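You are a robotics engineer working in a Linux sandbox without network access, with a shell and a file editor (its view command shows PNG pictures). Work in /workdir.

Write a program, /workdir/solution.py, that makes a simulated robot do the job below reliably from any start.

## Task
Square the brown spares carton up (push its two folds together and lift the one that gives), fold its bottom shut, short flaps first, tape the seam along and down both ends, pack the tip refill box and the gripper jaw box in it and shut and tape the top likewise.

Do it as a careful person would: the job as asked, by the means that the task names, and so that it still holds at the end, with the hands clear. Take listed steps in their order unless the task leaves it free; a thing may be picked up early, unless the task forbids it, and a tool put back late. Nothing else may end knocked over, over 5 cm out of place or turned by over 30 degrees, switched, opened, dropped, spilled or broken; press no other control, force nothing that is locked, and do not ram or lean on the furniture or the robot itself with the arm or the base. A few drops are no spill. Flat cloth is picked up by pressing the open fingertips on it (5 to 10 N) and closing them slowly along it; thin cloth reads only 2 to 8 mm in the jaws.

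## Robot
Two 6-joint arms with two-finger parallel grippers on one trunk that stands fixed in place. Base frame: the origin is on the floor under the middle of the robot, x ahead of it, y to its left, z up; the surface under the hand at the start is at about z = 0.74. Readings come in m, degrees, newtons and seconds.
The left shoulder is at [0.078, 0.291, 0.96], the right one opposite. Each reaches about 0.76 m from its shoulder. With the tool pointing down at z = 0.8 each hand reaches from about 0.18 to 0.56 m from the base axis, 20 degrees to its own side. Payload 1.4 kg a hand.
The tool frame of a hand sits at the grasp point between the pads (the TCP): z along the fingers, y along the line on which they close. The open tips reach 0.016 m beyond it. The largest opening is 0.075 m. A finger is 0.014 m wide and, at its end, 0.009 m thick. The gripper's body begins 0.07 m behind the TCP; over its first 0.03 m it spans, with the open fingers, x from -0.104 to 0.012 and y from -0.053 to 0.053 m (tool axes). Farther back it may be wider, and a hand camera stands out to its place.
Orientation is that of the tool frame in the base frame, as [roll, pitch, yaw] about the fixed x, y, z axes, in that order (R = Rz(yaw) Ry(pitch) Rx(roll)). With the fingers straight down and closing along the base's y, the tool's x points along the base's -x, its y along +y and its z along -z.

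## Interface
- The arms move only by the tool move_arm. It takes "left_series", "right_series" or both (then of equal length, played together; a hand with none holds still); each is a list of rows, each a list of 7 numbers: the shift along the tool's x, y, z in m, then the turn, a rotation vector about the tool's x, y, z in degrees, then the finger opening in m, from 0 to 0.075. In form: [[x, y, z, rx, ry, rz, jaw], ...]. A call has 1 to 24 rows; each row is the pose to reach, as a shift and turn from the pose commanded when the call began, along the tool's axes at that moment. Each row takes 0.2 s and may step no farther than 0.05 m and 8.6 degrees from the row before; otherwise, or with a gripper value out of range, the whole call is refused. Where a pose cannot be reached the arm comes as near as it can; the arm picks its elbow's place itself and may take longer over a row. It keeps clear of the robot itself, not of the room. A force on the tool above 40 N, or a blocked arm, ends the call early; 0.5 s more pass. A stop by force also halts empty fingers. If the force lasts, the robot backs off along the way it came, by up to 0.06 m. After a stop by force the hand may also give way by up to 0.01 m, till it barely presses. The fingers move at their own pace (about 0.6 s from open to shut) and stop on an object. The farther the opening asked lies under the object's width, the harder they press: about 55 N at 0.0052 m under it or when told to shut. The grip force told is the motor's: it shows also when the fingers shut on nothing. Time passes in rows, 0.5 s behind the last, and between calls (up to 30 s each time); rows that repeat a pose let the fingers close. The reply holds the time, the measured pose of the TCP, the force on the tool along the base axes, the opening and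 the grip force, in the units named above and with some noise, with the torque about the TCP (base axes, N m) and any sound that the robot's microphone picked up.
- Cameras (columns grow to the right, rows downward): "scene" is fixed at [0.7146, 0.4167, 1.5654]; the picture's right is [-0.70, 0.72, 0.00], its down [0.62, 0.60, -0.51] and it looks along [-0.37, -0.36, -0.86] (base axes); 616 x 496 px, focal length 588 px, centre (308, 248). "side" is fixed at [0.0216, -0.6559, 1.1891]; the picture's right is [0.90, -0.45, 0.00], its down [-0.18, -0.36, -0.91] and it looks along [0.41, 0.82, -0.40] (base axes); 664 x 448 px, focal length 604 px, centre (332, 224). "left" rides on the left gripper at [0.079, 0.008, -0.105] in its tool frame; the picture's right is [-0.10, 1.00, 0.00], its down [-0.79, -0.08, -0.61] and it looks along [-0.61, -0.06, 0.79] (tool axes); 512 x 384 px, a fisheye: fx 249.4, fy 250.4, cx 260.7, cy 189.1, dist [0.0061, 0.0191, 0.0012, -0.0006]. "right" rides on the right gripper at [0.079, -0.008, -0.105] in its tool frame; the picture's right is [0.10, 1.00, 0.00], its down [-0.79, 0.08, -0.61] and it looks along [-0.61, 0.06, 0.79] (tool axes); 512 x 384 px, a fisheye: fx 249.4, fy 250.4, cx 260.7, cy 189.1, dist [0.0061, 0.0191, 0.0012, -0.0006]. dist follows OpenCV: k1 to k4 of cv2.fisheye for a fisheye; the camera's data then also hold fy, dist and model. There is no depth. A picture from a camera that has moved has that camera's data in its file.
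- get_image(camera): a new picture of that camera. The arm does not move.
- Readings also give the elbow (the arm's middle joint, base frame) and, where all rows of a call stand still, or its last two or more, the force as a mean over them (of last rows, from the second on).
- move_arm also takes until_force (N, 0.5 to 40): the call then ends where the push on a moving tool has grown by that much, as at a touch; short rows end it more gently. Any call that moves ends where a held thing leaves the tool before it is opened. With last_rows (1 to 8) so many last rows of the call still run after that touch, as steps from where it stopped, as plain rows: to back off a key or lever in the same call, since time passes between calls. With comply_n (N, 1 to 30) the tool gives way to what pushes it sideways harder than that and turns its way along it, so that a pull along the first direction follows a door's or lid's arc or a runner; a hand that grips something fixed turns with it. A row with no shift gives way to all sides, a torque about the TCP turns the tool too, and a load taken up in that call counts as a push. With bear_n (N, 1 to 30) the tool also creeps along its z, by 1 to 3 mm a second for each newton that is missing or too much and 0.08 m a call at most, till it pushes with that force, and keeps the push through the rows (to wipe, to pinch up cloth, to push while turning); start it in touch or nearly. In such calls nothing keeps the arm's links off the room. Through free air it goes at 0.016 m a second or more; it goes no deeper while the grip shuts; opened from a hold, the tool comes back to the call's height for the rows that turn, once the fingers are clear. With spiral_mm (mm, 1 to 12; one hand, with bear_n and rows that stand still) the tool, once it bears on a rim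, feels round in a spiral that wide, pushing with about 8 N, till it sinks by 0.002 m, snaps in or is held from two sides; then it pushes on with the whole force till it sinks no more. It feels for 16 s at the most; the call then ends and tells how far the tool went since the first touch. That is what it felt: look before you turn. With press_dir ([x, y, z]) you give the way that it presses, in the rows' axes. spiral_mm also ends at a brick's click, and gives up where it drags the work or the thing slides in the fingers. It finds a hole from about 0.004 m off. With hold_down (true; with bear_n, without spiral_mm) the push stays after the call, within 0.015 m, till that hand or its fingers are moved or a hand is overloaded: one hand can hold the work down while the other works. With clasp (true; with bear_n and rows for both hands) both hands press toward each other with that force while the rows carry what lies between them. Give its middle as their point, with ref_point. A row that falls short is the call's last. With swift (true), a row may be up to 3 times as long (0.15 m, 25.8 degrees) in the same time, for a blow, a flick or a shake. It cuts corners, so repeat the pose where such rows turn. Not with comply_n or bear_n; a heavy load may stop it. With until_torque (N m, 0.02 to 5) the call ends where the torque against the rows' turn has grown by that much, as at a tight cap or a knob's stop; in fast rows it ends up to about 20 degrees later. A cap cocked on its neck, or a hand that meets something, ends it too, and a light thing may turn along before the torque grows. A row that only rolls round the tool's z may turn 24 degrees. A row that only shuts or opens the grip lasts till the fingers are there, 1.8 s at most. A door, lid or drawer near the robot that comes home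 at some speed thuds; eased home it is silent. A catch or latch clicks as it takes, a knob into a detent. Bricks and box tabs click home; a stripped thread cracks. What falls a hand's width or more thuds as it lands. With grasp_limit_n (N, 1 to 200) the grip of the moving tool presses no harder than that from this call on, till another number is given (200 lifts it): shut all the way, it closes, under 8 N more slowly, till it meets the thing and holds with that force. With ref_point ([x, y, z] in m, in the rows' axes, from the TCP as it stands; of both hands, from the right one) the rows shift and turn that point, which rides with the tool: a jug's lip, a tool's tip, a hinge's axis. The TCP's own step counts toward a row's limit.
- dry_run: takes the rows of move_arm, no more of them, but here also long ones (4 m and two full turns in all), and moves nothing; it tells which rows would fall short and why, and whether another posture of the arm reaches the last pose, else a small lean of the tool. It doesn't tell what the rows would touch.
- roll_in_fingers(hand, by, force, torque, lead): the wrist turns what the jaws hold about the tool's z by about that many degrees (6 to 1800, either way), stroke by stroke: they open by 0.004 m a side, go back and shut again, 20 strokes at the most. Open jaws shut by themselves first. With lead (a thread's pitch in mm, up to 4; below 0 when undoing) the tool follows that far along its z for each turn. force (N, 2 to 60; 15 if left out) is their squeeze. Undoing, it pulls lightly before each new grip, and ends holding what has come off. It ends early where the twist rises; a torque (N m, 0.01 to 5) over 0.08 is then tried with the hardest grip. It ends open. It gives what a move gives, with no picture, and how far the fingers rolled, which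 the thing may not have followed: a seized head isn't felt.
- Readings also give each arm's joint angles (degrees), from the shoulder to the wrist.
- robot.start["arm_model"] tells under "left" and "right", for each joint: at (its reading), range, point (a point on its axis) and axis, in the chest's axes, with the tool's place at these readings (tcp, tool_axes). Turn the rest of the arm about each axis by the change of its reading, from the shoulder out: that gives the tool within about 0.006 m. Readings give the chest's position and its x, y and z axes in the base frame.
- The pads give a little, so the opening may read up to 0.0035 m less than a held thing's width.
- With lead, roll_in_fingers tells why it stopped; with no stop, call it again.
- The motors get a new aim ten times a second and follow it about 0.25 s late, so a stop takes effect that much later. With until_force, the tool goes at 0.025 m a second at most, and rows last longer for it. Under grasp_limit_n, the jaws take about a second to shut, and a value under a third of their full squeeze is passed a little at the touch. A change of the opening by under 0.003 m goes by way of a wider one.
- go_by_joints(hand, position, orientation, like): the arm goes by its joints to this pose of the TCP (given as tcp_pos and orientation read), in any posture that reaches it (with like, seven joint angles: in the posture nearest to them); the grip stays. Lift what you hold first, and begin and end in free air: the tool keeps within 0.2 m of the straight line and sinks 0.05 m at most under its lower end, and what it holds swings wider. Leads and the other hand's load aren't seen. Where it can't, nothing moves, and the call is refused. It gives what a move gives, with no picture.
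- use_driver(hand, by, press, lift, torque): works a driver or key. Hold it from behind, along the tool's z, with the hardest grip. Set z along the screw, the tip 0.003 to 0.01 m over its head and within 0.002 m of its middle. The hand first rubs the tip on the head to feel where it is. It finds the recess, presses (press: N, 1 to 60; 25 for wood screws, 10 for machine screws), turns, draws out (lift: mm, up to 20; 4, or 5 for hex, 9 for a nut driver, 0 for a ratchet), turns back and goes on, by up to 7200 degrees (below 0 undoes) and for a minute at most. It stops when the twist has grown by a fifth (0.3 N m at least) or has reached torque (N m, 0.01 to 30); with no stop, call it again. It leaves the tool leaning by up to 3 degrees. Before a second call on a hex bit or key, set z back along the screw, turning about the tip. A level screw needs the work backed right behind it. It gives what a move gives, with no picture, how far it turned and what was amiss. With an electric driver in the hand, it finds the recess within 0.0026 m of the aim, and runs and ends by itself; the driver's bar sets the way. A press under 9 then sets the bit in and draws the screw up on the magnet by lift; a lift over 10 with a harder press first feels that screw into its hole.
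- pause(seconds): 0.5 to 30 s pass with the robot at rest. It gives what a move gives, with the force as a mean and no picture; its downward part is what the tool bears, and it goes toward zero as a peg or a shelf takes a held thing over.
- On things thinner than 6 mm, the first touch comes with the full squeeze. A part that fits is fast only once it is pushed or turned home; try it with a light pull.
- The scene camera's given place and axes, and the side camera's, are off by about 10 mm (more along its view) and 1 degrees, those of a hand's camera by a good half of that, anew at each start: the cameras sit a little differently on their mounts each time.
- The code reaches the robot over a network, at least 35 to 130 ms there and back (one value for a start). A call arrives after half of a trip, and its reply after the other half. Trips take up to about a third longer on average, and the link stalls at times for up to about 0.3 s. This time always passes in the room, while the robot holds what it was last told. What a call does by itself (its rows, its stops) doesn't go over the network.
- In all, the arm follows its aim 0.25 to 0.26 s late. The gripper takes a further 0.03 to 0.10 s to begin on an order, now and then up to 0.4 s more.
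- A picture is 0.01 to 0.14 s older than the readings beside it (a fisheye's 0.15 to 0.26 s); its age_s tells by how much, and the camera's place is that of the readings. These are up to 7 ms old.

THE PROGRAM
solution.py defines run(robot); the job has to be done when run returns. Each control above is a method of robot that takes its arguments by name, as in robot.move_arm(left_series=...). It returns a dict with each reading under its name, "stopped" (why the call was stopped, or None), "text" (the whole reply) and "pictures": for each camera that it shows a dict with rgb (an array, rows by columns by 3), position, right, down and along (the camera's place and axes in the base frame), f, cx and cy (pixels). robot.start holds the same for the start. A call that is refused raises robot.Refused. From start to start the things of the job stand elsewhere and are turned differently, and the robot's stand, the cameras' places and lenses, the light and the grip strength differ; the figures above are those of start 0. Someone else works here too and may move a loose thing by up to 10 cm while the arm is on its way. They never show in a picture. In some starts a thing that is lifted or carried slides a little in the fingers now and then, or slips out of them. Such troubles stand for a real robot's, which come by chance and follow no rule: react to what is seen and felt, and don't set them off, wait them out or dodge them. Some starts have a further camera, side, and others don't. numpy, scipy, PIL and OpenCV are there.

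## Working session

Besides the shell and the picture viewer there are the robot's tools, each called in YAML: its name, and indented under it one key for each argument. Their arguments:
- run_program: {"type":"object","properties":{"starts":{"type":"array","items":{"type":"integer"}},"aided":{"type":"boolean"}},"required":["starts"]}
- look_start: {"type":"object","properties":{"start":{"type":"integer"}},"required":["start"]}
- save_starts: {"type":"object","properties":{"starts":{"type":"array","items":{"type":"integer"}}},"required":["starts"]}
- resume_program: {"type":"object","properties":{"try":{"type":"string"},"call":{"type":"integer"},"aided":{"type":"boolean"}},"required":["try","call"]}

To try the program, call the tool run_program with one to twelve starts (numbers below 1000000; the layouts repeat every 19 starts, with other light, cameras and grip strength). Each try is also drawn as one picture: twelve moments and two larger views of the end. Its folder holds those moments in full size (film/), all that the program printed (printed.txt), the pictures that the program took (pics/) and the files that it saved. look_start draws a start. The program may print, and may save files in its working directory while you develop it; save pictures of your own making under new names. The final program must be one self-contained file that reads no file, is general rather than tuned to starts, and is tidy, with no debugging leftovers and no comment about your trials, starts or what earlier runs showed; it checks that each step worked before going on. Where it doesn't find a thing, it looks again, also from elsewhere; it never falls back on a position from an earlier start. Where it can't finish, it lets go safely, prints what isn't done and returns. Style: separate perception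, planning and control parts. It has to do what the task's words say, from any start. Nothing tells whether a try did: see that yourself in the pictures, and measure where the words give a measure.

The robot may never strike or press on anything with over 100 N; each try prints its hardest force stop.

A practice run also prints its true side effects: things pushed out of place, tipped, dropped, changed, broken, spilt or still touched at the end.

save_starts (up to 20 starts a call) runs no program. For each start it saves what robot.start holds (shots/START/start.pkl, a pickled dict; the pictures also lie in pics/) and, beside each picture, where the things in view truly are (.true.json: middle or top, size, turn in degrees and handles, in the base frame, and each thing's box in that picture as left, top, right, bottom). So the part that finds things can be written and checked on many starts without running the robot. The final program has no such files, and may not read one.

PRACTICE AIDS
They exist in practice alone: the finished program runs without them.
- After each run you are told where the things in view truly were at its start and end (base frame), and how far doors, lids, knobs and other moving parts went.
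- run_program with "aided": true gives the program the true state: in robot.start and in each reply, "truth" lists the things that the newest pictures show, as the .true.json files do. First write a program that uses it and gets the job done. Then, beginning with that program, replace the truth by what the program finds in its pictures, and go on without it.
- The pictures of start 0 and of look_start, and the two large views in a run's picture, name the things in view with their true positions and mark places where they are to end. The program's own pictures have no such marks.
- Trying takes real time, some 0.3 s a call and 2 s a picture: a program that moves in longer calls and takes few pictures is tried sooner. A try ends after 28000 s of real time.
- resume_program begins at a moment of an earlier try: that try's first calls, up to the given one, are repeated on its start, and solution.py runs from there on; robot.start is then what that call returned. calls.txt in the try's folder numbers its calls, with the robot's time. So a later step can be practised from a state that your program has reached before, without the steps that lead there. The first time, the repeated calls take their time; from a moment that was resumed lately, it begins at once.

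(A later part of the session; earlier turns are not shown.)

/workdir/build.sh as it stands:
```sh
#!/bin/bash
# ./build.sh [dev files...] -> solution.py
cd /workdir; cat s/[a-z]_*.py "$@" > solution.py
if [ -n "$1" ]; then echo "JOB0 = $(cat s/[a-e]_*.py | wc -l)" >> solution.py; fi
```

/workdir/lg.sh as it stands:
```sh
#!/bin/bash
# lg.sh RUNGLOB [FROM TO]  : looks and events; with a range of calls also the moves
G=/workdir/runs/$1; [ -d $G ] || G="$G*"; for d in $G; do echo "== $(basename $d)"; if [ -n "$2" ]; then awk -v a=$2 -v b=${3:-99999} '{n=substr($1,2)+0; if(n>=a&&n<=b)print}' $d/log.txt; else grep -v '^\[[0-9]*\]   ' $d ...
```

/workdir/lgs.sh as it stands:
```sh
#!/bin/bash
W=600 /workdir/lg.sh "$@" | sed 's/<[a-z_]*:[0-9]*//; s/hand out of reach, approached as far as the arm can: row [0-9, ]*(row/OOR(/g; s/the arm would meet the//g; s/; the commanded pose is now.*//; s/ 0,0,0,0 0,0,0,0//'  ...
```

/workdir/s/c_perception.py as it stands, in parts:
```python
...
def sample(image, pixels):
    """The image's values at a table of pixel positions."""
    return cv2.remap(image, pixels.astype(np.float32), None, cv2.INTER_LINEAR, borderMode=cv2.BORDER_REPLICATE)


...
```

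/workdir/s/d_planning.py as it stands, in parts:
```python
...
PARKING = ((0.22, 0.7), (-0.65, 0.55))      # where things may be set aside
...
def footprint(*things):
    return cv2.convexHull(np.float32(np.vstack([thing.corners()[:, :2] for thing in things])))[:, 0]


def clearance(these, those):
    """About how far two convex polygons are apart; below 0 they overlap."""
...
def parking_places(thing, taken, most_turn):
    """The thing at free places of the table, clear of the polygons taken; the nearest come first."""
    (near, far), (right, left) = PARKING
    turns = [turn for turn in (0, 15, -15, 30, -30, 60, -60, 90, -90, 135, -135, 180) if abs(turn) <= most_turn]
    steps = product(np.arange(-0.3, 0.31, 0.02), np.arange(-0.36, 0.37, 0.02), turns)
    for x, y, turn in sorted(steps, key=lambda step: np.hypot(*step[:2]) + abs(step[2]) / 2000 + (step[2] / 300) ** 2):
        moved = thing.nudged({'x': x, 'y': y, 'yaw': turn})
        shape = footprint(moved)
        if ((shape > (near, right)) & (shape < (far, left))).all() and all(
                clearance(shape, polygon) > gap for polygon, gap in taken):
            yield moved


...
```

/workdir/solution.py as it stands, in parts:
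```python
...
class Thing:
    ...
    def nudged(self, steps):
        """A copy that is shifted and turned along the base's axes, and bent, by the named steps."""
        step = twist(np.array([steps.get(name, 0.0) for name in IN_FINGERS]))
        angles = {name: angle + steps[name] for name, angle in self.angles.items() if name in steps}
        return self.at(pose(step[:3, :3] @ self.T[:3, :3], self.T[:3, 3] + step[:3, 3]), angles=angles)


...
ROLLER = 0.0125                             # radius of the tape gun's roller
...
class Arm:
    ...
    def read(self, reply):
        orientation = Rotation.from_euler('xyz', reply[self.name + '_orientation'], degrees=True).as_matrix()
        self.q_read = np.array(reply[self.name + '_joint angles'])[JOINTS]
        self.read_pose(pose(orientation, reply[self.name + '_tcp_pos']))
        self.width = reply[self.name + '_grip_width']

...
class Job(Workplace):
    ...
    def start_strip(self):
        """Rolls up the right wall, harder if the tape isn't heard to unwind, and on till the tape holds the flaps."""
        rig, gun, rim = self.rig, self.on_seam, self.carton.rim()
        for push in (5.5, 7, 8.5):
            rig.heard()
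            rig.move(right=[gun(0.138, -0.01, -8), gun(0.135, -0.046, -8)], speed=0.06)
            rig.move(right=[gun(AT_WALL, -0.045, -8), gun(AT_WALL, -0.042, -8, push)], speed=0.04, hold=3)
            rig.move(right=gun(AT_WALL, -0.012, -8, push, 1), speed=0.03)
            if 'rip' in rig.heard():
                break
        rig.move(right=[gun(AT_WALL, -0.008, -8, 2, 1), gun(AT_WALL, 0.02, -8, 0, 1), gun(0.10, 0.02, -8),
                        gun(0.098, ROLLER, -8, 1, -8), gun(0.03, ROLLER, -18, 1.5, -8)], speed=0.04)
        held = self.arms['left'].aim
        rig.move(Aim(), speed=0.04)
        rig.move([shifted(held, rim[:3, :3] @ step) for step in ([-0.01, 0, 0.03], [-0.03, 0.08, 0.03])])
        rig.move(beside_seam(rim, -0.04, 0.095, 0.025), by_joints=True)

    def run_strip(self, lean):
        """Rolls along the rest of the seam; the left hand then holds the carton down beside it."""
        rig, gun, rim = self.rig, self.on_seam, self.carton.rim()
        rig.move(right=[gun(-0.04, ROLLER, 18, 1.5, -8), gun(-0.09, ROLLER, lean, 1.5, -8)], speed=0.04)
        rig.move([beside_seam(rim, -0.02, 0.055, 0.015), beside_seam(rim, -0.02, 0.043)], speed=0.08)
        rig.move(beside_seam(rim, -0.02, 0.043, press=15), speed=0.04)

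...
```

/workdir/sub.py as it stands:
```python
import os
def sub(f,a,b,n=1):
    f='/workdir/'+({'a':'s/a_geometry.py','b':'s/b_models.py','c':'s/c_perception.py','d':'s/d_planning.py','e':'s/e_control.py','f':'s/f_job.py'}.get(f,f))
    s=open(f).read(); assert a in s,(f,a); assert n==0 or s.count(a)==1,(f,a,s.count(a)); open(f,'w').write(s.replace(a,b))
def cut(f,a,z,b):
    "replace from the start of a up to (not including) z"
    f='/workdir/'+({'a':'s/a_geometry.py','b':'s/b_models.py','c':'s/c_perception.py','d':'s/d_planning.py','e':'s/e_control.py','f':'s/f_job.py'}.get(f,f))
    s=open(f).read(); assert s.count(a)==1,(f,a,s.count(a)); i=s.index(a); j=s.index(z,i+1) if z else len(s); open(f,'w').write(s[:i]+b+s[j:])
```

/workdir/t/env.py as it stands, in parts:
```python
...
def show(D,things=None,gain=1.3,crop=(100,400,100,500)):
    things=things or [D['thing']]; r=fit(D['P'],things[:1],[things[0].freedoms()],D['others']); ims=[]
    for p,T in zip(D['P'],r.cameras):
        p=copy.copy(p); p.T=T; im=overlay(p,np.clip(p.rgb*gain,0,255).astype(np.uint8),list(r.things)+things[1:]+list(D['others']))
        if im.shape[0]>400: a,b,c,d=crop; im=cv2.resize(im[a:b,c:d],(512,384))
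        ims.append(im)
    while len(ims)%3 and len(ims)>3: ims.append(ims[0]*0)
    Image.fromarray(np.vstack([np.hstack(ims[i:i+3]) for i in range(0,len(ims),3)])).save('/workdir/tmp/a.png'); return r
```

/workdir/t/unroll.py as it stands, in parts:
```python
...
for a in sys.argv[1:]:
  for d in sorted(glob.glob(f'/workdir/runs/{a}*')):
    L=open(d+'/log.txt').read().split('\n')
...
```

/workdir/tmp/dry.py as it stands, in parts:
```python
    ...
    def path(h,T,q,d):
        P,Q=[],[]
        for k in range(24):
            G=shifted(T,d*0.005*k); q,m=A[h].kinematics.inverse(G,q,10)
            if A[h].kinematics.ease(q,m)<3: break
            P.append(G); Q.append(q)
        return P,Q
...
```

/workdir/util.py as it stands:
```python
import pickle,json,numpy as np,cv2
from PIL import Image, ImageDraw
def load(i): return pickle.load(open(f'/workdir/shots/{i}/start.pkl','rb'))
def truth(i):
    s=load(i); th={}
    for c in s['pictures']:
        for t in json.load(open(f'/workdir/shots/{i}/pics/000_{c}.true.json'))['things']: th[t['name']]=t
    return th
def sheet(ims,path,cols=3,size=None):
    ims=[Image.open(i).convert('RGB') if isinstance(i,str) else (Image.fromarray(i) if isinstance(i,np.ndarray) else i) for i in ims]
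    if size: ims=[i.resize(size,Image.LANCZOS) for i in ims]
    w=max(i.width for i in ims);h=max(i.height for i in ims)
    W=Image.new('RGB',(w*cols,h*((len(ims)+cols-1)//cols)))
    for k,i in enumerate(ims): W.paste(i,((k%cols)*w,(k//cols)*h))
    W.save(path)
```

```bash
cd /workdir; grep "tape gun" runs/084_start53/log.txt | cut -c1-150; grep "tape gun" runs/084_start51/log.txt | cut -c1-150; grep -h "grasp [0-9]" runs/08[34]*/log.txt | grep -v pack | sed -E 's/.*grasp ([0-9]+\/[0-9]+).*/\1/' | tr '\n' ' '; C=150 ./lgs.sh 084_start55 108 122;  C=150 ./lgs.sh 084_start51 445 462
```

```text
[67] L5 find:71<survey:132 tape gun seen 212/295 s2.0 6s [ 235 -587  769] y-0 err [ 5 -6  0] 1.0
[275] L26 confirm:84<grip:154 tape gun seen 99/124 s2.4 0s [ 231 -585  769] y-1 err [ 1 -5  0] 0.7
[328] L30 find:71<leave:200 tape gun seen 104/129 s2.3 0s [ 251 -609  769] y-1 err [ 5 -5  0] 1.2
[626] L62 confirm:84<grip:154 tape gun seen 101/123 s2.4 0s [ 247 -610  769] y-2 err [ 1 -5  0] 0.8
[673] L66 find:71<leave:200 tape gun seen 105/130 s2.4 0s [ 263 -589  769] y1 err [ 3 -6  0] 0.6
[65] L5 find:71<survey:132 tape gun seen 208/228 s2.8 6s [ 260 -578  769] y1 err [ 4 -7  0] 0.8
[301] L28 confirm:84<grip:154 tape gun seen 99/101 s3.0 0s [ 257 -580  769] y1 err [ 1 -8  0] 0.6
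[353] L32 find:71<leave:200 tape gun seen 120/121 s3.1 0s [ 254 -602  769] y-0 err [  6 -10   0] 0.7
[638] L64 confirm:84<grip:154 tape gun seen 112/112 s3.0 0s [ 248 -601  769] y-1 err [ 1 -8  0] 0.4
[689] L68 find:71<leave:200 tape gun seen 113/115 s3.1 0s [ 266 -581  769] y3 err [ 4 -8  0] 0.3
23/27 20/27 21/24 20/24 22/26 13/26 27/28 17/27 22/22 20/24 27/28 15/26 20/26 9/25 22/27 11/25 17/24 11/24 26/26 24/25 17/26 21/26 19/26 10/27 18/24 15/24 11/24 10/26 9/25 24/24 20/24 25/27 18/28 == 084_start55
[108] go:147 l e[-2 -1 1] w75 F[0 0 -1] 
[109] go:147 r e[-1 -1 -1] w75 F[-3 -1 0] 
[113] L10 confirm:84 gripper jaw box seen 39/39 s3.4 0s [621 -283 758] y172 err [-4 -7 0] 0.4
[114] grip:156 r e[7 0 16] w75 F[-2 0 5] | [368 -21 746] y-82 r90 p0 w2 0,0,0,0
[114] INTERRUPTED grip:158 the fingers met the gripper jaw box
[116] back_off:260 l e[-3 -2 2] w75 F[0 1 -1] r e[8 0 16] w75 F[-2 1 6] 
[117] retreat:270 r e[0 -2 -3] w75 F[2 0 0] 
[118] view:60 l e[-2 0 -1] w75 F[-2 3 -1] 
[119] view:60 r e[-1 2 -1] w75 F[0 0 -2] 
[122] L11 find:71 gripper jaw box seen 113/130 s3.4 4s [609 -331 758] y175 err [-1 -5 0] 0.9
== 084_start51
[445] L41 find:71 carton seen 2s [361 -1 795] y-92 up-1.0 w87 90,97,90,97 1,0,2,0 err [0 -1 2] 0.2 true w87 90,92,90,92 0,0,1,0
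[445] STEP pack the tip refill box 810s cpu 132
[446] approach:315 l e[-1 3 -3] w0 F[0 2 -3] | [361 0 793] y-92 r-0 p0 w93 1,0,0,0
[446] route lack right 36 approach:315
[447] approach:315 r e[-3 -3 -2] w0 F[-2 -2 -2] 
[448] approach:316 l e[0 0 1] w0 F[-2 2 0] r e[-2 -2 -1] w0 F[-2 -2 -1] 
[449] approach:316 r e[1 1 1] w0 F[-2 -1 -1] 
[450] approach:316 l e[1 -2 1] w0 F[1 0 1] 
[453] L42 confirm:84 carton lost 1s [361 -1 795] y-92 up1.0 w93 2,0,1,0 90,97,90,97 err [0 -1 2] 0.2 truew93 1,0,0,0 90,92,90,92
[453] INTERRUPTED confirm:90 the carton has moved
[455] back_off:260 l e[0 -1 -1] w0 F[-1 0 1] r e[3 3 1] w0 F[-2 -2 -1] 
[456] view:60 l e[0 -1 3] w0 F[1 0 2] 
[457] view:60 r e[0 2 0] w0 F[1 0 1] 
[460] L43 find:71 carton seen 2s [361 -2 795] y-92 up1.0 w93 2,0,0,0 90,97,90,97 err [0 -2 2] 0.1 truew93 1,0,0,0 90,92,90,92
[461] approach:315 l e[-1 3 -1] w0 F[-2 2 -2] 
[461] route lack right 36 approach:315
[462] approach:315 r e[-4 -2 -1] w0 F[-2 -2 -1] 
```

```bash
cd /workdir; grep -h "route lack" runs/08[34]*/log.txt | sed -E 's/^\[[0-9]+\] //; s/:[0-9]+//g' | awk '{k=$3" "$5; n[k]++; if($4>m[k])m[k]=$4} END{for(k in n)print k,n[k],m[k]}' | sort; grep -h "route lack" runs/08[34]*/log.txt | awk '$5>14' | cut -c1-80 | head -20
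```

```text
left approach<bend_front_flap 1 10
left approach<push_aside 11 11
left view<find 12 86
right approach<splay 17 36
right approach<true_up 6 27
[461] route lack right 30 approach:313<splay:717
[439] route lack right 36 approach:313<splay:717
[210] route lack right 22 approach:313<true_up:508
[482] route lack right 34 approach:313<splay:717
[188] route lack right 27 approach:313<true_up:508
[467] route lack right 32 approach:313<splay:717
[55] route lack left 17 view:58<find:68
[483] route lack right 33 approach:313<splay:717
[52] route lack left 86 view:58<find:68
[189] route lack right 24 approach:313<true_up:508
[432] route lack right 32 approach:313<splay:717
[451] route lack right 36 approach:313<splay:717
[447] route lack right 34 approach:313<splay:717
[446] route lack right 36 approach:315<splay:735
[461] route lack right 36 approach:315<splay:735
[446] route lack right 35 approach:315<splay:735
[167] route lack right 27 approach:315<true_up:505
[423] route lack right 32 approach:315<splay:735
[53] route lack left 54 view:60<find:70
[210] route lack right 26 approach:315<true_up:505
```

```bash
cd /workdir; export OMP_NUM_THREADS=1; grep -l "route lack left [5-9][0-9] view" runs/08[34]*/log.txt; for f in $(grep -l "route lack left [5-9][0-9] view" runs/08[34]*/log.txt); do grep -B3 -A4 "route lack left [5-9][0-9] view" $f | cut -c1-130; done; sed -n 12,40p t/env.py | cut -c1-220
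```

```text
runs/083_start48/log.txt
runs/084_start54/log.txt
[47]   calibrate:103 r e[ 0 -1 -3] w75 F[-3 -1 -1] 
[49]   calibrate:103 r e[ 0 -2  0] w75 F[1 0 1] 
[51]   calibrate:103 r e[ 0 -2 -1] w75 F[ 0 -2  0] 
[52] route lack left 86 view:58<find:68
[53]   view:58<find:68 r e[-3 -2 -1] w75 F[ 0 -1  0] 
[54]   view:58<find:68 l e[ 0  0 -2] w75 F[0 0 1] 
[57] L3 find:69<calibrate:108 carton seen 0s [405 -64 746] y-59 up0.0 w2 0,0,0,0 0,0,0,0 err [ 6 -2  0] 0.1
[57] calib lllllllllLrrrrrrrrRS [ 0.8  0.7 -0.  -0.1  3.5 -3.2] [-0.5  0.   0.5 -0.  -0.5  0.2] [ 1.3  6.2 -5.1 -0.5 -0.9 -0.3] [ 
[48]   calibrate:105 r e[-3  0 -2] w75 F[1 0 2] 
[50]   calibrate:105 r e[1 2 0] w75 F[ 0 -2 -1] 
[52]   calibrate:105 r e[-2 -3 -1] w75 F[ 0 -3 -1] | [414 -46 746] y-82 r90 p-0 w2 0,-0,0,0
[53] route lack left 54 view:60<find:70
[54]   view:60<find:70 r e[-1  0 -1] w75 F[ 2 -1  1] | [414 -46 746] y-82 r90 p-0 w2 0,0,0,0
[55]   view:60<find:70 l e[ 1 -3  0] w75 F[-1  1 -1] 
[58] L3 find:71<calibrate:110 carton seen 0s [417 -39 746] y-83 up0.0 w2 0,0,0,0 0,0,0,0 err [2 7 0] 1.2
[58] calib lllllllllLrrrrrrrrrRS [-0.1  0.8 -0.7 -1.8  0.4 -0.1] [-0.5 -0.1  0.  -2.2 -1.2 -4.1] [-3.8  1.6 25.5  0.7  1.4 -0.9] [
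        if all:
            for q in p.project(M): cv2.circle(im,tuple(np.round((q+.5)*scale-.5).astype(int)),0,(0,255,255),-1)
        if len(n)<1: continue
        m,_=find_edges(p,M[n],o,c,3)
        for q,k in zip(p.project(M[n]),m): cv2.circle(im,tuple(np.round((q+.5)*scale-.5).astype(int)),1,(0,255,0) if abs(k)<1.5 else (255,0,0),-1)
    return im
def true_things(t):
    out={}
    if 'brown spares carton' in t:
        c=t['brown spares carton']; yaw=c['yaw']; yaw=wrapped(yaw+90,180)-90
        if 'brown spares carton right wall' in t: d=np.subtract(t['brown spares carton right wall']['centre'],c['centre']); yaw=np.degrees(np.arctan2(d[1],d[0]))
        out['carton']=Carton().at(level(c['centre'],yaw)@pose(p=[0.07,0,0])@LYING)
    for n,s,c in(('tip refill box',(0.135,0.052,0.042),'yellow'),('gripper jaw box',(0.125,0.05,0.036),'blue')):
        if n in t: out[n]=Box(n,s,c).at(level(t[n]['centre'],t[n]['yaw']))
    if 'blue tape gun' in t: g=t['blue tape gun']; out['tape gun']=Gun().at(level(g['centre'],g['yaw']+82)@pose(p=[-0.031,-0.147,0]))
    if 'leaflet' in t: out['leaflet']=leaflet().at(level(t['leaflet']['centre'],t['leaflet']['yaw']))
    return out

G1=np.ones(3,np.float32)
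def err(a,b): d=a.T[:3,3]-b.T[:3,3]; return f"{1000*d[0]:.0f},{1000*d[1]:.0f},{wrapped(yaw_of(a.T)-yaw_of(b.T),a.period):.0f}"
class Loader(pickle.Unpickler):
    def persistent_load(s,n): return globals().get(n)
def ld(run,name): return Loader(open(glob.glob(f'/workdir/runs/{run}*/{name}.pkl')[0],'rb')).load()
def look(run,n):
    D=ld(run,f'look{n:03d}'); D["P"]=[Picture(*a[:4],list(np.reshape(a[4],(-1,3))) if len(a)>4 else ()) for a in D["pictures"]]; return D
def mm(v): return np.round(1000*np.asarray(v)).astype(int)
def show(D,things=None,gain=1.3,crop=(100,400,100,500)):
    things=things or [D['thing']]; r=fit(D['P'],things[:1],[things[0].freedoms()],D['others']); ims=[]
    for p,T in zip(D['P'],r.cameras):
```

```bash
cd /workdir; python3 - <<'E'
from sub import *
sub('f',"gun(0.098, ROLLER, -8, 1, -8), gun(0.03, ROLLER, -18, 1.5, -8)]","gun(0.098, ROLLER, -8, 1, -10), gun(0.03, ROLLER, -18, 1.5, -10)]")
sub('f',"[gun(-0.04, ROLLER, 18, 1.5, -8), gun(-0.09, ROLLER, lean, 1.5, -8)]","[gun(-0.04, ROLLER, 18, 1.5, -9.5), gun(-0.09, ROLLER, lean, 1.5, -8)]")
cut('d','    """The thing at free places of the table','\n\n\n# ----','''    """The thing where it lies or at other places on the table, clear of the polygons taken; the nearest come first."""
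    (near, far), (right, left) = PARKING
    turns = [turn for turn in (0, 15, -15, 30, -30, 60, -60, 90, -90, 135, -135, 180) if abs(turn) <= most_turn]
    steps = product(0.02 * np.arange(-15, 16), 0.02 * np.arange(-18, 19), turns)
    for x, y, turn in sorted(steps, key=lambda step: np.hypot(*step[:2]) + abs(step[2]) / 2000 + (step[2] / 300) ** 2):
        moved = thing.nudged({'x': x, 'y': y, 'yaw': turn})
        shape = footprint(moved)
        borne = not (x or y or turn) or ((shape > (near, right)) & (shape < (far, left))).all()
        if borne and all(clearance(shape, polygon) > gap for polygon, gap in taken):
            yield moved''')
E
sed -n '/^def parking_places/,/^def edge_on/p' s/d_planning.py; ./build.sh; awk 'length>120' solution.py | wc -l; python3 -c "import ast;ast.parse(open('solution.py').read())"; export OMP_NUM_THREADS=1; python3 t/mock.py 15 2>&1 | tail -12; md5sum solution.py
```

```text
def parking_places(thing, taken, most_turn):
    """The thing where it lies or at other places on the table, clear of the polygons taken; the nearest come first."""
    (near, far), (right, left) = PARKING
    turns = [turn for turn in (0, 15, -15, 30, -30, 60, -60, 90, -90, 135, -135, 180) if abs(turn) <= most_turn]
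    steps = product(0.02 * np.arange(-15, 16), 0.02 * np.arange(-18, 19), turns)
    for x, y, turn in sorted(steps, key=lambda step: np.hypot(*step[:2]) + abs(step[2]) / 2000 + (step[2] / 300) ** 2):
        moved = thing.nudged({'x': x, 'y': y, 'yaw': turn})
        shape = footprint(moved)
        borne = not (x or y or turn) or ((shape > (near, right)) & (shape < (far, left))).all()
        if borne and all(clearance(shape, polygon) > gap for polygon, gap in taken):
            yield moved


# ------------------------------------------------------------------------------------------ the carton

def edge_on(footing, hand, along, height, tilt, across=0.0):
0
== 15  shift tip refill box 0,80,0; shift tip refill box -60,0,0;The carton is packed, shut and taped.
   calls 484 pics 185 t 992 cpu 101 gun 0,0,0 place [0.42, -0.035]
   approach:315<true_up:505 route lack right -21
   fold_short_flaps:557<fold_flaps:531 arms 10
   bend_front_flap:574<fold_flaps:538 arms 9
   view:60<find:70 route lack left -12
   approach:315<splay:735 route lack right -35
   approach:315<splay:735 arms 1
   approach:316<splay:735 arms 8
   splay:737<open_wide:747 arms 6
   approach:315<push_aside:827 route lack left -9
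7394b283a14594fdf685a7f8eb124eef  solution.py
```

run_program:
  starts: [59,60,61,62,63,64]

```text
start 59: the program ran to its end; ended at 1130 s after 641 calls; force stops 0; side effects: none; picture: runs/085_start59/film.png
truly, at the start (base frame, m): brown spares carton middle [0.39, -0.05, 0.742], turned -90.0 degrees; tip refill box middle [0.485, 0.206, 0.761], turned -52.0 degrees; brown spares carton inside top [0.345, -0.05, 0.813], turned -90.0 degrees; gripper jaw box middle [0.536, -0.48, 0.758], turned -148.0 degrees; blue tape gun middle [0.33, -0.479, 0.769], turned -82.0 degrees; brown spares carton right bottom flap middle [0.308, -0.225, 0.744], turned to -0.0 degrees (shut 90.0, open 0.0); brown spares carton back bottom flap middle [0.304, -0.19, 0.751], turned to 0.0 degrees (shut 90.0, open 0.0); brown spares carton right wall middle [0.39, -0.225, 0.744], turned to 2.0 degrees (shut 90.0, open 0.0); brown spares carton back wall middle [0.39, -0.19, 0.751], turned to 178.0 degrees (shut 90.0, open 0.0); brown spares carton right top flap middle [0.472, -0.225, 0.744], turned to -0.0 degrees (shut 90.0, open 0.0)
truly, at the end (base frame, m): brown spares carton middle [0.481, 0.034, 0.792], turned -33.0 degrees; tip refill box middle [0.395, -0.047, 0.768], turned -32.0 degrees; brown spares carton inside top [0.442, -0.027, 0.748], turned -33.0 degrees; gripper jaw box middle [0.443, 0.002, 0.765], turned -35.0 degrees; blue tape gun middle [0.33, -0.464, 0.769], turned -84.0 degrees; brown spares carton back top flap middle [0.426, -0.059, 0.843], turned to 90.3 degrees (shut 90.0, open 0.0); brown spares carton back wall middle [0.406, -0.089, 0.792], turned to 91.6 degrees (shut 90.0, open 0.0); brown spares carton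 right top flap middle [0.503, -0.067, 0.836], turned to 95.4 degrees (shut 90.0, open 0.0); brown spares carton left top flap middle [0.384, 0.011, 0.839], turned to 90.0 degrees (shut 90.0, open 0.0); brown spares carton left wall middle [0.353, 0.029, 0.792], turned to 88.4 degrees (shut 90.0, open 0.0); brown spares carton front top flap middle [0.461, 0.003, 0.843], turned to 90.4 degrees (shut 90.0, open 0.0); brown spares carton right wall middle [0.534, -0.086, 0.792], turned to 88.4 degrees (shut 90.0, open 0.0); brown spares carton back bottom flap middle [0.426, -0.059, 0.742], turned to 90.0 degrees (shut 90.0, open 0.0); brown spares carton right bottom flap middle [0.503, -0.067, 0.745], turned to 89.7 degrees (shut 90.0, open 0.0); brown spares carton left bottom flap middle [0.384, 0.011, 0.745], turned to 89.7 degrees (shut 90.0, open 0.0); brown spares carton front bottom flap middle [0.461, 0.003, 0.742], turned to 90.0 degrees (shut 90.0, open 0.0)
truly, parts that move: brown spares carton right bottom flap turns from 90 (shut) to 0 (open) degrees: -0 at the start, -0 to 160.5 on the way, 89.7 at the end; brown spares carton back bottom flap turns from 90 (shut) to 0 (open) degrees: 0 at the start, -0.5 to 90.5 on the way, 90 at the end; brown spares carton right wall turns from 90 (shut) to 0 (open) degrees: 2 at the start, 2 to 135 on the way, 88.4 at the end; brown spares carton back wall turns from 90 (shut) to 0 (open) degrees: 178 at the start, 45 to 178 on the way, 91.6 at the end; brown spares carton right top flap turns from 90 (shut) to 0 (open) degrees: -0 at the start, -40.1 to 160.5 on the way, 95.4 at the end; brown spares carton left wall turns from 90 (shut) to 0 (open) degrees: 2 at the start, 2 to 135 on the way, 88.4 at the end; brown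 spares carton left top flap turns from 90 (shut) to 0 (open) degrees: 0 at the start, -39.5 to 133.5 on the way, 90 at the end; brown spares carton front top flap turns from 90 (shut) to 0 (open) degrees: 0 at the start, -2 to 90.5 on the way, 90.4 at the end
The carton is packed, shut and taped.

start 60: the program ran to its end; ended at 1279 s after 719 calls; force stops 0; side effects: none; picture: runs/085_start60/film.png
truly, at the start (base frame, m): brown spares carton middle [0.419, 0.138, 0.742], turned -124.0 degrees; tip refill box middle [0.438, 0.363, 0.761], turned 97.0 degrees; brown spares carton inside top [0.383, 0.163, 0.813], turned -124.0 degrees; gripper jaw box middle [0.518, -0.272, 0.758], turned 24.0 degrees; blue tape gun middle [0.33, -0.279, 0.769], turned -82.0 degrees; brown spares carton right top flap middle [0.389, -0.053, 0.744], turned to -0.0 degrees (shut 90.0, open 0.0); brown spares carton left bottom flap middle [0.371, 0.213, 0.748], turned to 0.0 degrees (shut 90.0, open 0.0); brown spares carton front bottom flap middle [0.348, 0.186, 0.742], turned to 0.0 degrees (shut 90.0, open 0.0); brown spares carton back top flap middle [0.412, -0.027, 0.751], turned to 0.0 degrees (shut 90.0, open 0.0); brown spares carton right wall middle [0.32, -0.007, 0.744], turned to 2.0 degrees (shut 90.0, open 0.0)
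truly, at the end (base frame, m): brown spares carton middle [0.476, 0.037, 0.792], turned -32.0 degrees; tip refill box middle [0.398, -0.05, 0.768], turned -31.0 degrees; brown spares carton inside top [0.439, -0.024, 0.748], turned -32.0 degrees; gripper jaw box middle [0.436, 0.008, 0.765], turned 144.0 degrees; blue tape gun middle [0.333, -0.281, 0.769], turned -81.0 degrees; brown spares carton back top flap middle [0.423, -0.057, 0.843], turned to 90.2 degrees (shut 90.0, open 0.0); brown spares carton back wall middle [0.404, -0.087, 0.792], turned to 91.5 degrees (shut 90.0, open 0.0); brown spares carton right top flap middle [0.501, -0.063, 0.836], turned to 95.3 degrees (shut 90.0, open 0.0); brown spares carton left top flap middle [0.38, 0.013, 0.839], turned to 90.0 degrees (shut 90.0, open 0.0); brown spares carton left wall middle [0.349, 0.031, 0.792], turned to 88.5 degrees (shut 90.0, open 0.0); brown spares carton front top flap middle [0.458, 0.006, 0.843], turned to 90.3 degrees (shut 90.0, open 0.0); brown spares carton back bottom flap middle [0.423, -0.057, 0.742], turned to 90.0 degrees (shut 90.0, open 0.0); brown spares carton right wall middle [0.531, -0.081, 0.792], turned to 88.5 degrees (shut 90.0, open 0.0); brown spares carton right bottom flap middle [0.501, -0.063, 0.745], turned to 89.7 degrees (shut 90.0, open 0.0); brown spares carton left bottom flap middle [0.38, 0.013, 0.745], turned to 89.7 degrees (shut 90.0, open 0.0); brown spares carton front bottom flap middle [0.458, 0.006, 0.742], turned to 90.0 degrees (shut 90.0, open 0.0)
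truly, parts that move: brown spares carton right top flap turns from 90 (shut) to 0 (open) degrees: -0 at the start, -39.3 to 160.3 on the way, 95.3 at the end; brown spares carton left bottom flap turns from 90 (shut) to 0 (open) degrees: 0 at the start, 0 to 160.3 on the way, 89.7 at the end; brown spares carton front bottom flap turns from 90 (shut) to 0 (open) degrees: 0 at the start, 0 to 90.7 on the way, 90 at the end; brown spares carton back top flap turns from 90 (shut) to 0 (open) degrees: 0 at the start, -0.2 to 90.3 on the way, 90.2 at the end; brown spares carton right wall turns from 90 (shut) to 0 (open) degrees: 2 at the start, 2 to 135 on the way, 88.5 at the end; brown spares carton left wall turns from 90 (shut) to 0 (open) degrees: 2 at the start, 2 to 135 on the way, 88.5 at the end; brown spares carton back bottom flap turns from 90 (shut) to 0 (open) degrees: 0 at the start, -0.6 to 90.5 on the way, 90 at the end; brown spares carton left top flap turns from 90 (shut) to 0 (open) degrees: 0 at the start, -42.1 to 133.6 on the way, 90 at the end
The carton is packed, shut and taped.

start 61: the program ran to its end; ended at 1197 s after 702 calls; force stops 0; side effects: none; picture: runs/085_start61/film.png
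truly, at the start (base frame, m): brown spares carton middle [0.352, 0.111, 0.742], turned -77.0 degrees; tip refill box middle [0.56, 0.33, 0.761], turned -103.0 degrees; brown spares carton inside top [0.308, 0.101, 0.813], turned -77.0 degrees; gripper jaw box middle [0.529, -0.304, 0.758], turned 68.0 degrees; blue tape gun middle [0.28, -0.279, 0.769], turned -82.0 degrees; brown spares carton right bottom flap middle [0.311, -0.078, 0.744], turned to -0.0 degrees (shut 90.0, open 0.0); brown spares carton back bottom flap middle [0.3, -0.045, 0.751], turned to 0.0 degrees (shut 90.0, open 0.0); brown spares carton right wall middle [0.392, -0.06, 0.744], turned to 2.0 degrees (shut 90.0, open 0.0)
truly, at the end (base frame, m): brown spares carton middle [0.457, 0.028, 0.792], turned -32.0 degrees; tip refill box middle [0.381, -0.06, 0.768], turned -32.0 degrees; brown spares carton inside top [0.419, -0.033, 0.748], turned -32.0 degrees; gripper jaw box middle [0.413, 0.0, 0.765], turned 147.0 degrees; blue tape gun middle [0.284, -0.279, 0.769], turned -79.0 degrees; brown spares carton back top flap middle [0.402, -0.066, 0.843], turned to 89.9 degrees (shut 90.0, open 0.0); brown spares carton back wall middle [0.383, -0.096, 0.792], turned to 91.5 degrees (shut 90.0, open 0.0); brown spares carton right top flap middle [0.48, -0.073, 0.836], turned to 95.1 degrees (shut 90.0, open 0.0); brown spares carton left top flap middle [0.36, 0.005, 0.839], turned to 90.0 degrees (shut 90.0, open 0.0); brown spares carton left wall middle [0.329, 0.023, 0.792], turned to 88.5 degrees (shut 90.0, open 0.0); brown spares carton front top flap middle [0.438, -0.002, 0.843], turned to 90.3 degrees (shut 90.0, open 0.0); brown spares carton right wall middle [0.51,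 -0.091, 0.792], turned to 88.5 degrees (shut 90.0, open 0.0); brown spares carton back bottom flap middle [0.402, -0.066, 0.742], turned to 90.0 degrees (shut 90.0, open 0.0); brown spares carton left bottom flap middle [0.36, 0.005, 0.745], turned to 89.7 degrees (shut 90.0, open 0.0); brown spares carton front bottom flap middle [0.438, -0.002, 0.742], turned to 90.0 degrees (shut 90.0, open 0.0)
truly, parts that move: brown spares carton right bottom flap turns from 90 (shut) to 0 (open) degrees: -0 at the start, -0 to 160.3 on the way, 89.7 at the end; brown spares carton back bottom flap turns from 90 (shut) to 0 (open) degrees: 0 at the start, -0.8 to 90.5 on the way, 90 at the end; brown spares carton right wall turns from 90 (shut) to 0 (open) degrees: 2 at the start, 2 to 135 on the way, 88.5 at the end; brown spares carton left wall turns from 90 (shut) to 0 (open) degrees: 2 at the start, 2 to 135 on the way, 88.5 at the end; brown spares carton left bottom flap turns from 90 (shut) to 0 (open) degrees: 0 at the start, 0 to 159.9 on the way, 89.7 at the end; brown spares carton left top flap turns from 90 (shut) to 0 (open) degrees: 0 at the start, -42.9 to 133.6 on the way, 90 at the end; brown spares carton front bottom flap turns from 90 (shut) to 0 (open) degrees: 0 at the start, 0 to 90.6 on the way, 90 at the end; brown spares carton front top flap turns from 90 (shut) to 0 (open) degrees: 0 at the start, -1.7 to 90.4 on the way, 90.3 at the end
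The carton is packed, shut and taped.

start 62: the program ran to its end; ended at 1254 s after 699 calls; force stops 0; side effects: none; picture: runs/085_start62/film.png
truly, at the start (base frame, m): tip refill box middle [0.41, 0.257, 0.761], turned -146.0 degrees; brown spares carton inside top [0.26, 0.015, 0.813], turned -68.0 degrees; gripper jaw box middle [0.416, -0.334, 0.758], turned -77.0 degrees; brown spares carton left top flap middle [0.365, 0.095, 0.748], turned to 0.0 degrees (shut 90.0, open 0.0); brown spares carton left wall middle [0.289, 0.064, 0.748], turned to 2.0 degrees (shut 90.0, open 0.0); brown spares carton right wall middle [0.367, -0.131, 0.744], turned to 2.0 degrees (shut 90.0, open 0.0); brown spares carton back wall middle [0.354, -0.098, 0.751], turned to 178.0 degrees (shut 90.0, open 0.0); brown spares carton front top flap middle [0.382, 0.064, 0.742], turned to 0.0 degrees (shut 90.0, open 0.0); brown spares carton right bottom flap middle [0.29, -0.161, 0.744], turned to -0.0 degrees (shut 90.0, open 0.0); brown spares carton right top flap middle [0.443, -0.1, 0.744], turned to -0.0 degrees (shut 90.0, open 0.0); brown spares carton back bottom flap middle [0.273, -0.13, 0.751], turned to 0.0 degrees (shut 90.0, open 0.0); brown spares carton left bottom flap middle [0.212, 0.034, 0.748], turned to 0.0 degrees (shut 90.0, open 0.0); brown spares carton back top flap middle [0.434, -0.066, 0.751], turned to 0.0 degrees (shut 90.0, open 0.0); brown spares carton front bottom flap middle [0.222, 0.0, 0.742], turned to 0.0 degrees (shut 90.0, open 0.0); blue tape gun middle [0.28, -0.429, 0.769], turned -82.0 degrees; leaflet middle [0.68, -0.095, 0.873], turned -82.0 degrees
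truly, at the end (base frame, m): brown spares carton middle [0.468, 0.031, 0.792], turned -33.0 degrees; tip refill box middle [0.389, -0.055, 0.768], turned 147.0 degrees; brown spares carton inside top [0.429, -0.029, 0.748], turned -33.0 degrees; gripper jaw box middle [0.428, 0.001, 0.765], turned 145.0 degrees; blue tape gun middle [0.279, -0.434, 0.769], turned -81.0 degrees; brown spares carton back top flap middle [0.413, -0.061, 0.843], turned to 90.0 degrees (shut 90.0, open 0.0); brown spares carton back wall middle [0.393, -0.091, 0.792], turned to 91.5 degrees (shut 90.0, open 0.0); brown spares carton right top flap middle [0.49, -0.07, 0.836], turned to 95.3 degrees (shut 90.0, open 0.0); brown spares carton left top flap middle [0.372, 0.009, 0.839], turned to 90.0 degrees (shut 90.0, open 0.0); brown spares carton left wall middle [0.341, 0.028, 0.792], turned to 88.5 degrees (shut 90.0, open 0.0); brown spares carton front top flap middle [0.449, 0.001, 0.843], turned to 90.3 degrees (shut 90.0, open 0.0); brown spares carton right wall middle [0.52, -0.089, 0.792], turned to 88.5 degrees (shut 90.0, open 0.0); brown spares carton back bottom flap middle [0.413, -0.061, 0.742], turned to 90.0 degrees (shut 90.0, open 0.0); brown spares carton right bottom flap middle [0.49, -0.07, 0.745], turned to 89.7 degrees (shut 90.0, open 0.0); brown spares carton left bottom flap middle [0.372, 0.009, 0.745], turned to 89.7 degrees (shut 90.0, open 0.0)
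truly, parts that move: brown spares carton left top flap turns from 90 (shut) to 0 (open) degrees: 0 at the start, -44.7 to 133.5 on the way, 90 at the end; brown spares carton left wall turns from 90 (shut) to 0 (open) degrees: 2 at the start, 2 to 135 on the way, 88.5 at the end; brown spares carton right wall turns from 90 (shut) to 0 (open) degrees: 2 at the start, 2 to 135 on the way, 88.5 at the end; brown spares carton back wall turns from 90 (shut) to 0 (open) degrees: 178 at the start, 45 to 178 on the way, 91.5 at the end; brown spares carton front top flap turns from 90 (shut) to 0 (open) degrees: 0 at the start, -1.7 to 90.4 on the way, 90.3 at the end; brown spares carton right bottom flap turns from 90 (shut) to 0 (open) degrees: -0 at the start, -0 to 160.6 on the way, 89.7 at the end; brown spares carton right top flap turns from 90 (shut) to 0 (open) degrees: -0 at the start, -42.7 to 160.4 on the way, 95.3 at the end; brown spares carton back bottom flap turns from 90 (shut) to 0 (open) degrees: 0 at the start, -1.7 to 90.5 on the way, 90 at the end
The carton is packed, shut and taped.

start 63: the program ran to its end; ended at 1151 s after 650 calls; force stops 0; side effects: none; picture: runs/085_start63/film.png
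truly, at the start (base frame, m): brown spares carton middle [0.315, 0.13, 0.742], turned -102.0 degrees; tip refill box middle [0.46, 0.464, 0.761], turned -58.0 degrees; brown spares carton inside top [0.272, 0.139, 0.813], turned -102.0 degrees; gripper jaw box middle [0.447, -0.165, 0.758], turned 159.0 degrees; blue tape gun middle [0.28, -0.279, 0.769], turned -82.0 degrees; brown spares carton right top flap middle [0.361, -0.058, 0.744], turned to -0.0 degrees (shut 90.0, open 0.0); brown spares carton right wall middle [0.28, -0.041, 0.744], turned to 2.0 degrees (shut 90.0, open 0.0); brown spares carton back top flap middle [0.372, -0.024, 0.751], turned to 0.0 degrees (shut 90.0, open 0.0); brown spares carton back wall middle [0.287, -0.007, 0.751], turned to 178.0 degrees (shut 90.0, open 0.0); brown spares carton right bottom flap middle [0.199, -0.024, 0.744], turned to -0.0 degrees (shut 90.0, open 0.0); drive bar middle [0.285, 1.025, 0.761], turned -90.0 degrees; brown spares carton back bottom flap middle [0.202, 0.011, 0.751], turned to 0.0 degrees (shut 90.0, open 0.0); plunger middle [0.46, 0.966, 0.778], turned -90.0 degrees
truly, at the end (base frame, m): brown spares carton middle [0.438, 0.032, 0.792], turned -32.0 degrees; tip refill box middle [0.359, -0.055, 0.768], turned 148.0 degrees; brown spares carton inside top [0.4, -0.029, 0.748], turned -32.0 degrees; gripper jaw box middle [0.397, 0.005, 0.765], turned -33.0 degrees; blue tape gun middle [0.272, -0.287, 0.769], turned -84.0 degrees; brown spares carton back top flap middle [0.384, -0.062, 0.843], turned to 90.2 degrees (shut 90.0, open 0.0); brown spares carton back wall middle [0.365, -0.092, 0.792], turned to 91.5 degrees (shut 90.0, open 0.0); brown spares carton right top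 flap middle [0.461, -0.068, 0.836], turned to 95.1 degrees (shut 90.0, open 0.0); brown spares carton left top flap middle [0.341, 0.008, 0.839], turned to 90.0 degrees (shut 90.0, open 0.0); brown spares carton left wall middle [0.31, 0.026, 0.792], turned to 88.5 degrees (shut 90.0, open 0.0); brown spares carton right wall middle [0.492, -0.087, 0.792], turned to 88.5 degrees (shut 90.0, open 0.0); brown spares carton front top flap middle [0.419, 0.002, 0.843], turned to 90.3 degrees (shut 90.0, open 0.0); brown spares carton back bottom flap middle [0.384, -0.062, 0.742], turned to 90.0 degrees (shut 90.0, open 0.0); brown spares carton right bottom flap middle [0.461, -0.068, 0.745], turned to 89.7 degrees (shut 90.0, open 0.0); brown spares carton left bottom flap middle [0.341, 0.008, 0.745], turned to 89.7 degrees (shut 90.0, open 0.0)
truly, parts that move: brown spares carton right top flap turns from 90 (shut) to 0 (open) degrees: -0 at the start, -41.1 to 160.2 on the way, 95.1 at the end; brown spares carton right wall turns from 90 (shut) to 0 (open) degrees: 2 at the start, 2 to 135 on the way, 88.5 at the end; brown spares carton back top flap turns from 90 (shut) to 0 (open) degrees: 0 at the start, -0.6 to 90.4 on the way, 90.2 at the end; brown spares carton back wall turns from 90 (shut) to 0 (open) degrees: 178 at the start, 45 to 178 on the way, 91.5 at the end; brown spares carton right bottom flap turns from 90 (shut) to 0 (open) degrees: -0 at the start, -0 to 160 on the way, 89.7 at the end; brown spares carton back bottom flap turns from 90 (shut) to 0 (open) degrees: 0 at the start, -1.1 to 90.5 on the way, 90 at the end; brown spares carton left bottom flap turns from 90 (shut) to 0 (open) degrees: 0 at the start, 0 to 159.9 on the way, 89.7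 at the end; brown spares carton left wall turns from 90 (shut) to 0 (open) degrees: 2 at the start, 2 to 135 on the way, 88.5 at the end
The carton is packed, shut and taped.

start 64: the program ran to its end; ended at 1159 s after 655 calls; force stops 0; side effects: none; picture: runs/085_start64/film.png
truly, at the start (base frame, m): brown spares carton middle [0.396, 0.151, 0.742], turned -95.0 degrees; tip refill box middle [0.388, 0.368, 0.761], turned 81.0 degrees; brown spares carton inside top [0.352, 0.155, 0.813], turned -95.0 degrees; gripper jaw box middle [0.451, -0.188, 0.758], turned -69.0 degrees; brown spares carton back bottom flap middle [0.297, 0.02, 0.751], turned to 0.0 degrees (shut 90.0, open 0.0); brown spares carton back wall middle [0.383, 0.012, 0.751], turned to 178.0 degrees (shut 90.0, open 0.0); brown spares carton left bottom flap middle [0.317, 0.194, 0.748], turned to 0.0 degrees (shut 90.0, open 0.0); brown spares carton left wall middle [0.399, 0.186, 0.748], turned to 2.0 degrees (shut 90.0, open 0.0); brown spares carton front bottom flap middle [0.31, 0.159, 0.742], turned to 0.0 degrees (shut 90.0, open 0.0); brown spares carton back top flap middle [0.469, 0.003, 0.751], turned to 0.0 degrees (shut 90.0, open 0.0); brown spares carton left top flap middle [0.481, 0.178, 0.748], turned to 0.0 degrees (shut 90.0, open 0.0); blue tape gun middle [0.28, -0.279, 0.769], turned -82.0 degrees; brown spares carton front top flap middle [0.482, 0.143, 0.742], turned to 0.0 degrees (shut 90.0, open 0.0); leaflet middle [0.669, 0.179, 0.873], turned -80.0 degrees
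truly, at the end (base frame, m): brown spares carton middle [0.474, 0.03, 0.792], turned -32.0 degrees; tip refill box middle [0.389, -0.053, 0.768], turned -32.0 degrees; brown spares carton inside top [0.435, -0.031, 0.748], turned -32.0 degrees; gripper jaw box middle [0.426, 0.003, 0.765], turned 147.0 degrees; blue tape gun middle [0.281, -0.288, 0.769], turned -83.0 degrees; brown spares carton back top flap middle [0.419, -0.063, 0.843], turned to 89.9 degrees (shut 90.0, open 0.0); brown spares carton back wall middle [0.4, -0.094, 0.792], turned to 91.7 degrees (shut 90.0, open 0.0); brown spares carton right top flap middle [0.497, -0.071, 0.836], turned to 95.1 degrees (shut 90.0, open 0.0); brown spares carton left top flap middle [0.377, 0.007, 0.839], turned to 90.0 degrees (shut 90.0, open 0.0); brown spares carton left wall middle [0.346, 0.025, 0.792], turned to 88.3 degrees (shut 90.0, open 0.0); brown spares carton front top flap middle [0.454, 0.0, 0.843], turned to 90.3 degrees (shut 90.0, open 0.0); brown spares carton back bottom flap middle [0.419, -0.063, 0.742], turned to 90.0 degrees (shut 90.0, open 0.0); brown spares carton right wall middle [0.527, -0.089, 0.792], turned to 88.3 degrees (shut 90.0, open 0.0); brown spares carton left bottom flap middle [0.377, 0.007, 0.745], turned to 89.7 degrees (shut 90.0, open 0.0); leaflet middle [0.669, 0.179, 0.873], turned -80.0 degrees; brown spares carton front bottom flap middle [0.454, 0.0, 0.742], turned to 90.0 degrees (shut 90.0, open 0.0)
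truly, parts that move: brown spares carton back bottom flap turns from 90 (shut) to 0 (open) degrees: 0 at the start, -1.2 to 90.5 on the way, 90 at the end; brown spares carton back wall turns from 90 (shut) to 0 (open) degrees: 178 at the start, 45 to 178 on the way, 91.7 at the end; brown spares carton left bottom flap turns from 90 (shut) to 0 (open) degrees: 0 at the start, 0 to 160.2 on the way, 89.7 at the end; brown spares carton left wall turns from 90 (shut) to 0 (open) degrees: 2 at the start, 2 to 135 on the way, 88.3 at the end; brown spares carton front bottom flap turns from 90 (shut) to 0 (open) degrees: 0 at the start, 0 to 90.5 on the way, 90 at the end; brown spares carton back top flap turns from 90 (shut) to 0 (open) degrees: 0 at the start, -0.8 to 90.5 on the way, 89.9 at the end; brown spares carton left top flap turns from 90 (shut) to 0 (open) degrees: 0 at the start, -40.8 to 133.5 on the way, 90 at the end; brown spares carton front top flap turns from 90 (shut) to 0 (open) degrees: 0 at the start, -1.8 to 90.4 on the way, 90.3 at the end
The carton is packed, shut and taped.
```

```bash
cd /workdir; cat > t/ends.py <<'E'
# python3 t/ends.py RUN : the pictures of the tape checks (scene, left, right) -> tmp/a.png
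import sys,glob,json,os,numpy as np,cv2
rows=[]
for d in sorted(sum((glob.glob(f'/workdir/runs/{a}*') for a in sys.argv[1:]),[])):
    F=sorted(glob.glob(d+'/pics/*.png'),key=lambda f:int(os.path.basename(f).split('_')[0])); tri=[]
    kind=lambda f:f.split('_')[-1][:-4]
    for i,f in enumerate(F):
        if kind(f)!='scene': continue
        g={}
        for x in F[i+1:]:
            if kind(x)=='scene': break
            g[kind(x)]=x
        if len(g)<2: continue
        J={k:json.load(open(v[:-4]+'.json')) for k,v in g.items()}
        P={k:np.array(j['position']) for k,j in J.items()}
        if max(P['left'][2],P['right'][2])<1.03 and min(P['left'][2],P['right'][2])>0.93 and 0.45<np.linalg.norm(P['left']-P['right'])<0.75 and abs(P['left'][1]+P['right'][1]+0.07)<0.09 and abs(J['left']['along'][2])<0.75 and abs(J['right']['along'][2])<0.75 and P['left'][0]+P['right'][0]>0.68:
            tri.append((int(os.path.basename(f).split('_')[0]),f,g['left'],g['right']))
    groups=[]
    for t in tri:
        if groups and t[0]-groups[-1][-1][0]<12: groups[-1].append(t)
        else: groups.append([t])
    print(os.path.basename(d),[[t[0] for t in g] for g in groups])
    ims=[]
    for g in (groups[0],groups[-1]) if groups else ():
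        t=g[-1]
        for f,c in zip(t[1:],((150,370,130,400),(40,300,100,420),(40,300,100,420))):
            im=cv2.resize(cv2.imread(f)[c[0]:c[1],c[2]:c[3]],(250,200),interpolation=cv2.INTER_AREA); ims.append(im)
        cv2.putText(ims[-3],f'{os.path.basename(d)[4:]} {t[0]}',(3,14),0,0.5,(0,255,255),1)
    if ims: rows.append(np.hstack(ims))
cv2.imwrite('/workdir/tmp/a.png',np.vstack(rows))
E
python3 t/ends.py 085
```

```text
085_start59 [[195], [543], [668]]
085_start60 [[273], [621], [746]]
085_start61 [[243], [609], [731]]
085_start62 [[599], [721]]
085_start63 [[214], [354], [679]]
085_start64 [[215], [559], [683]]
```

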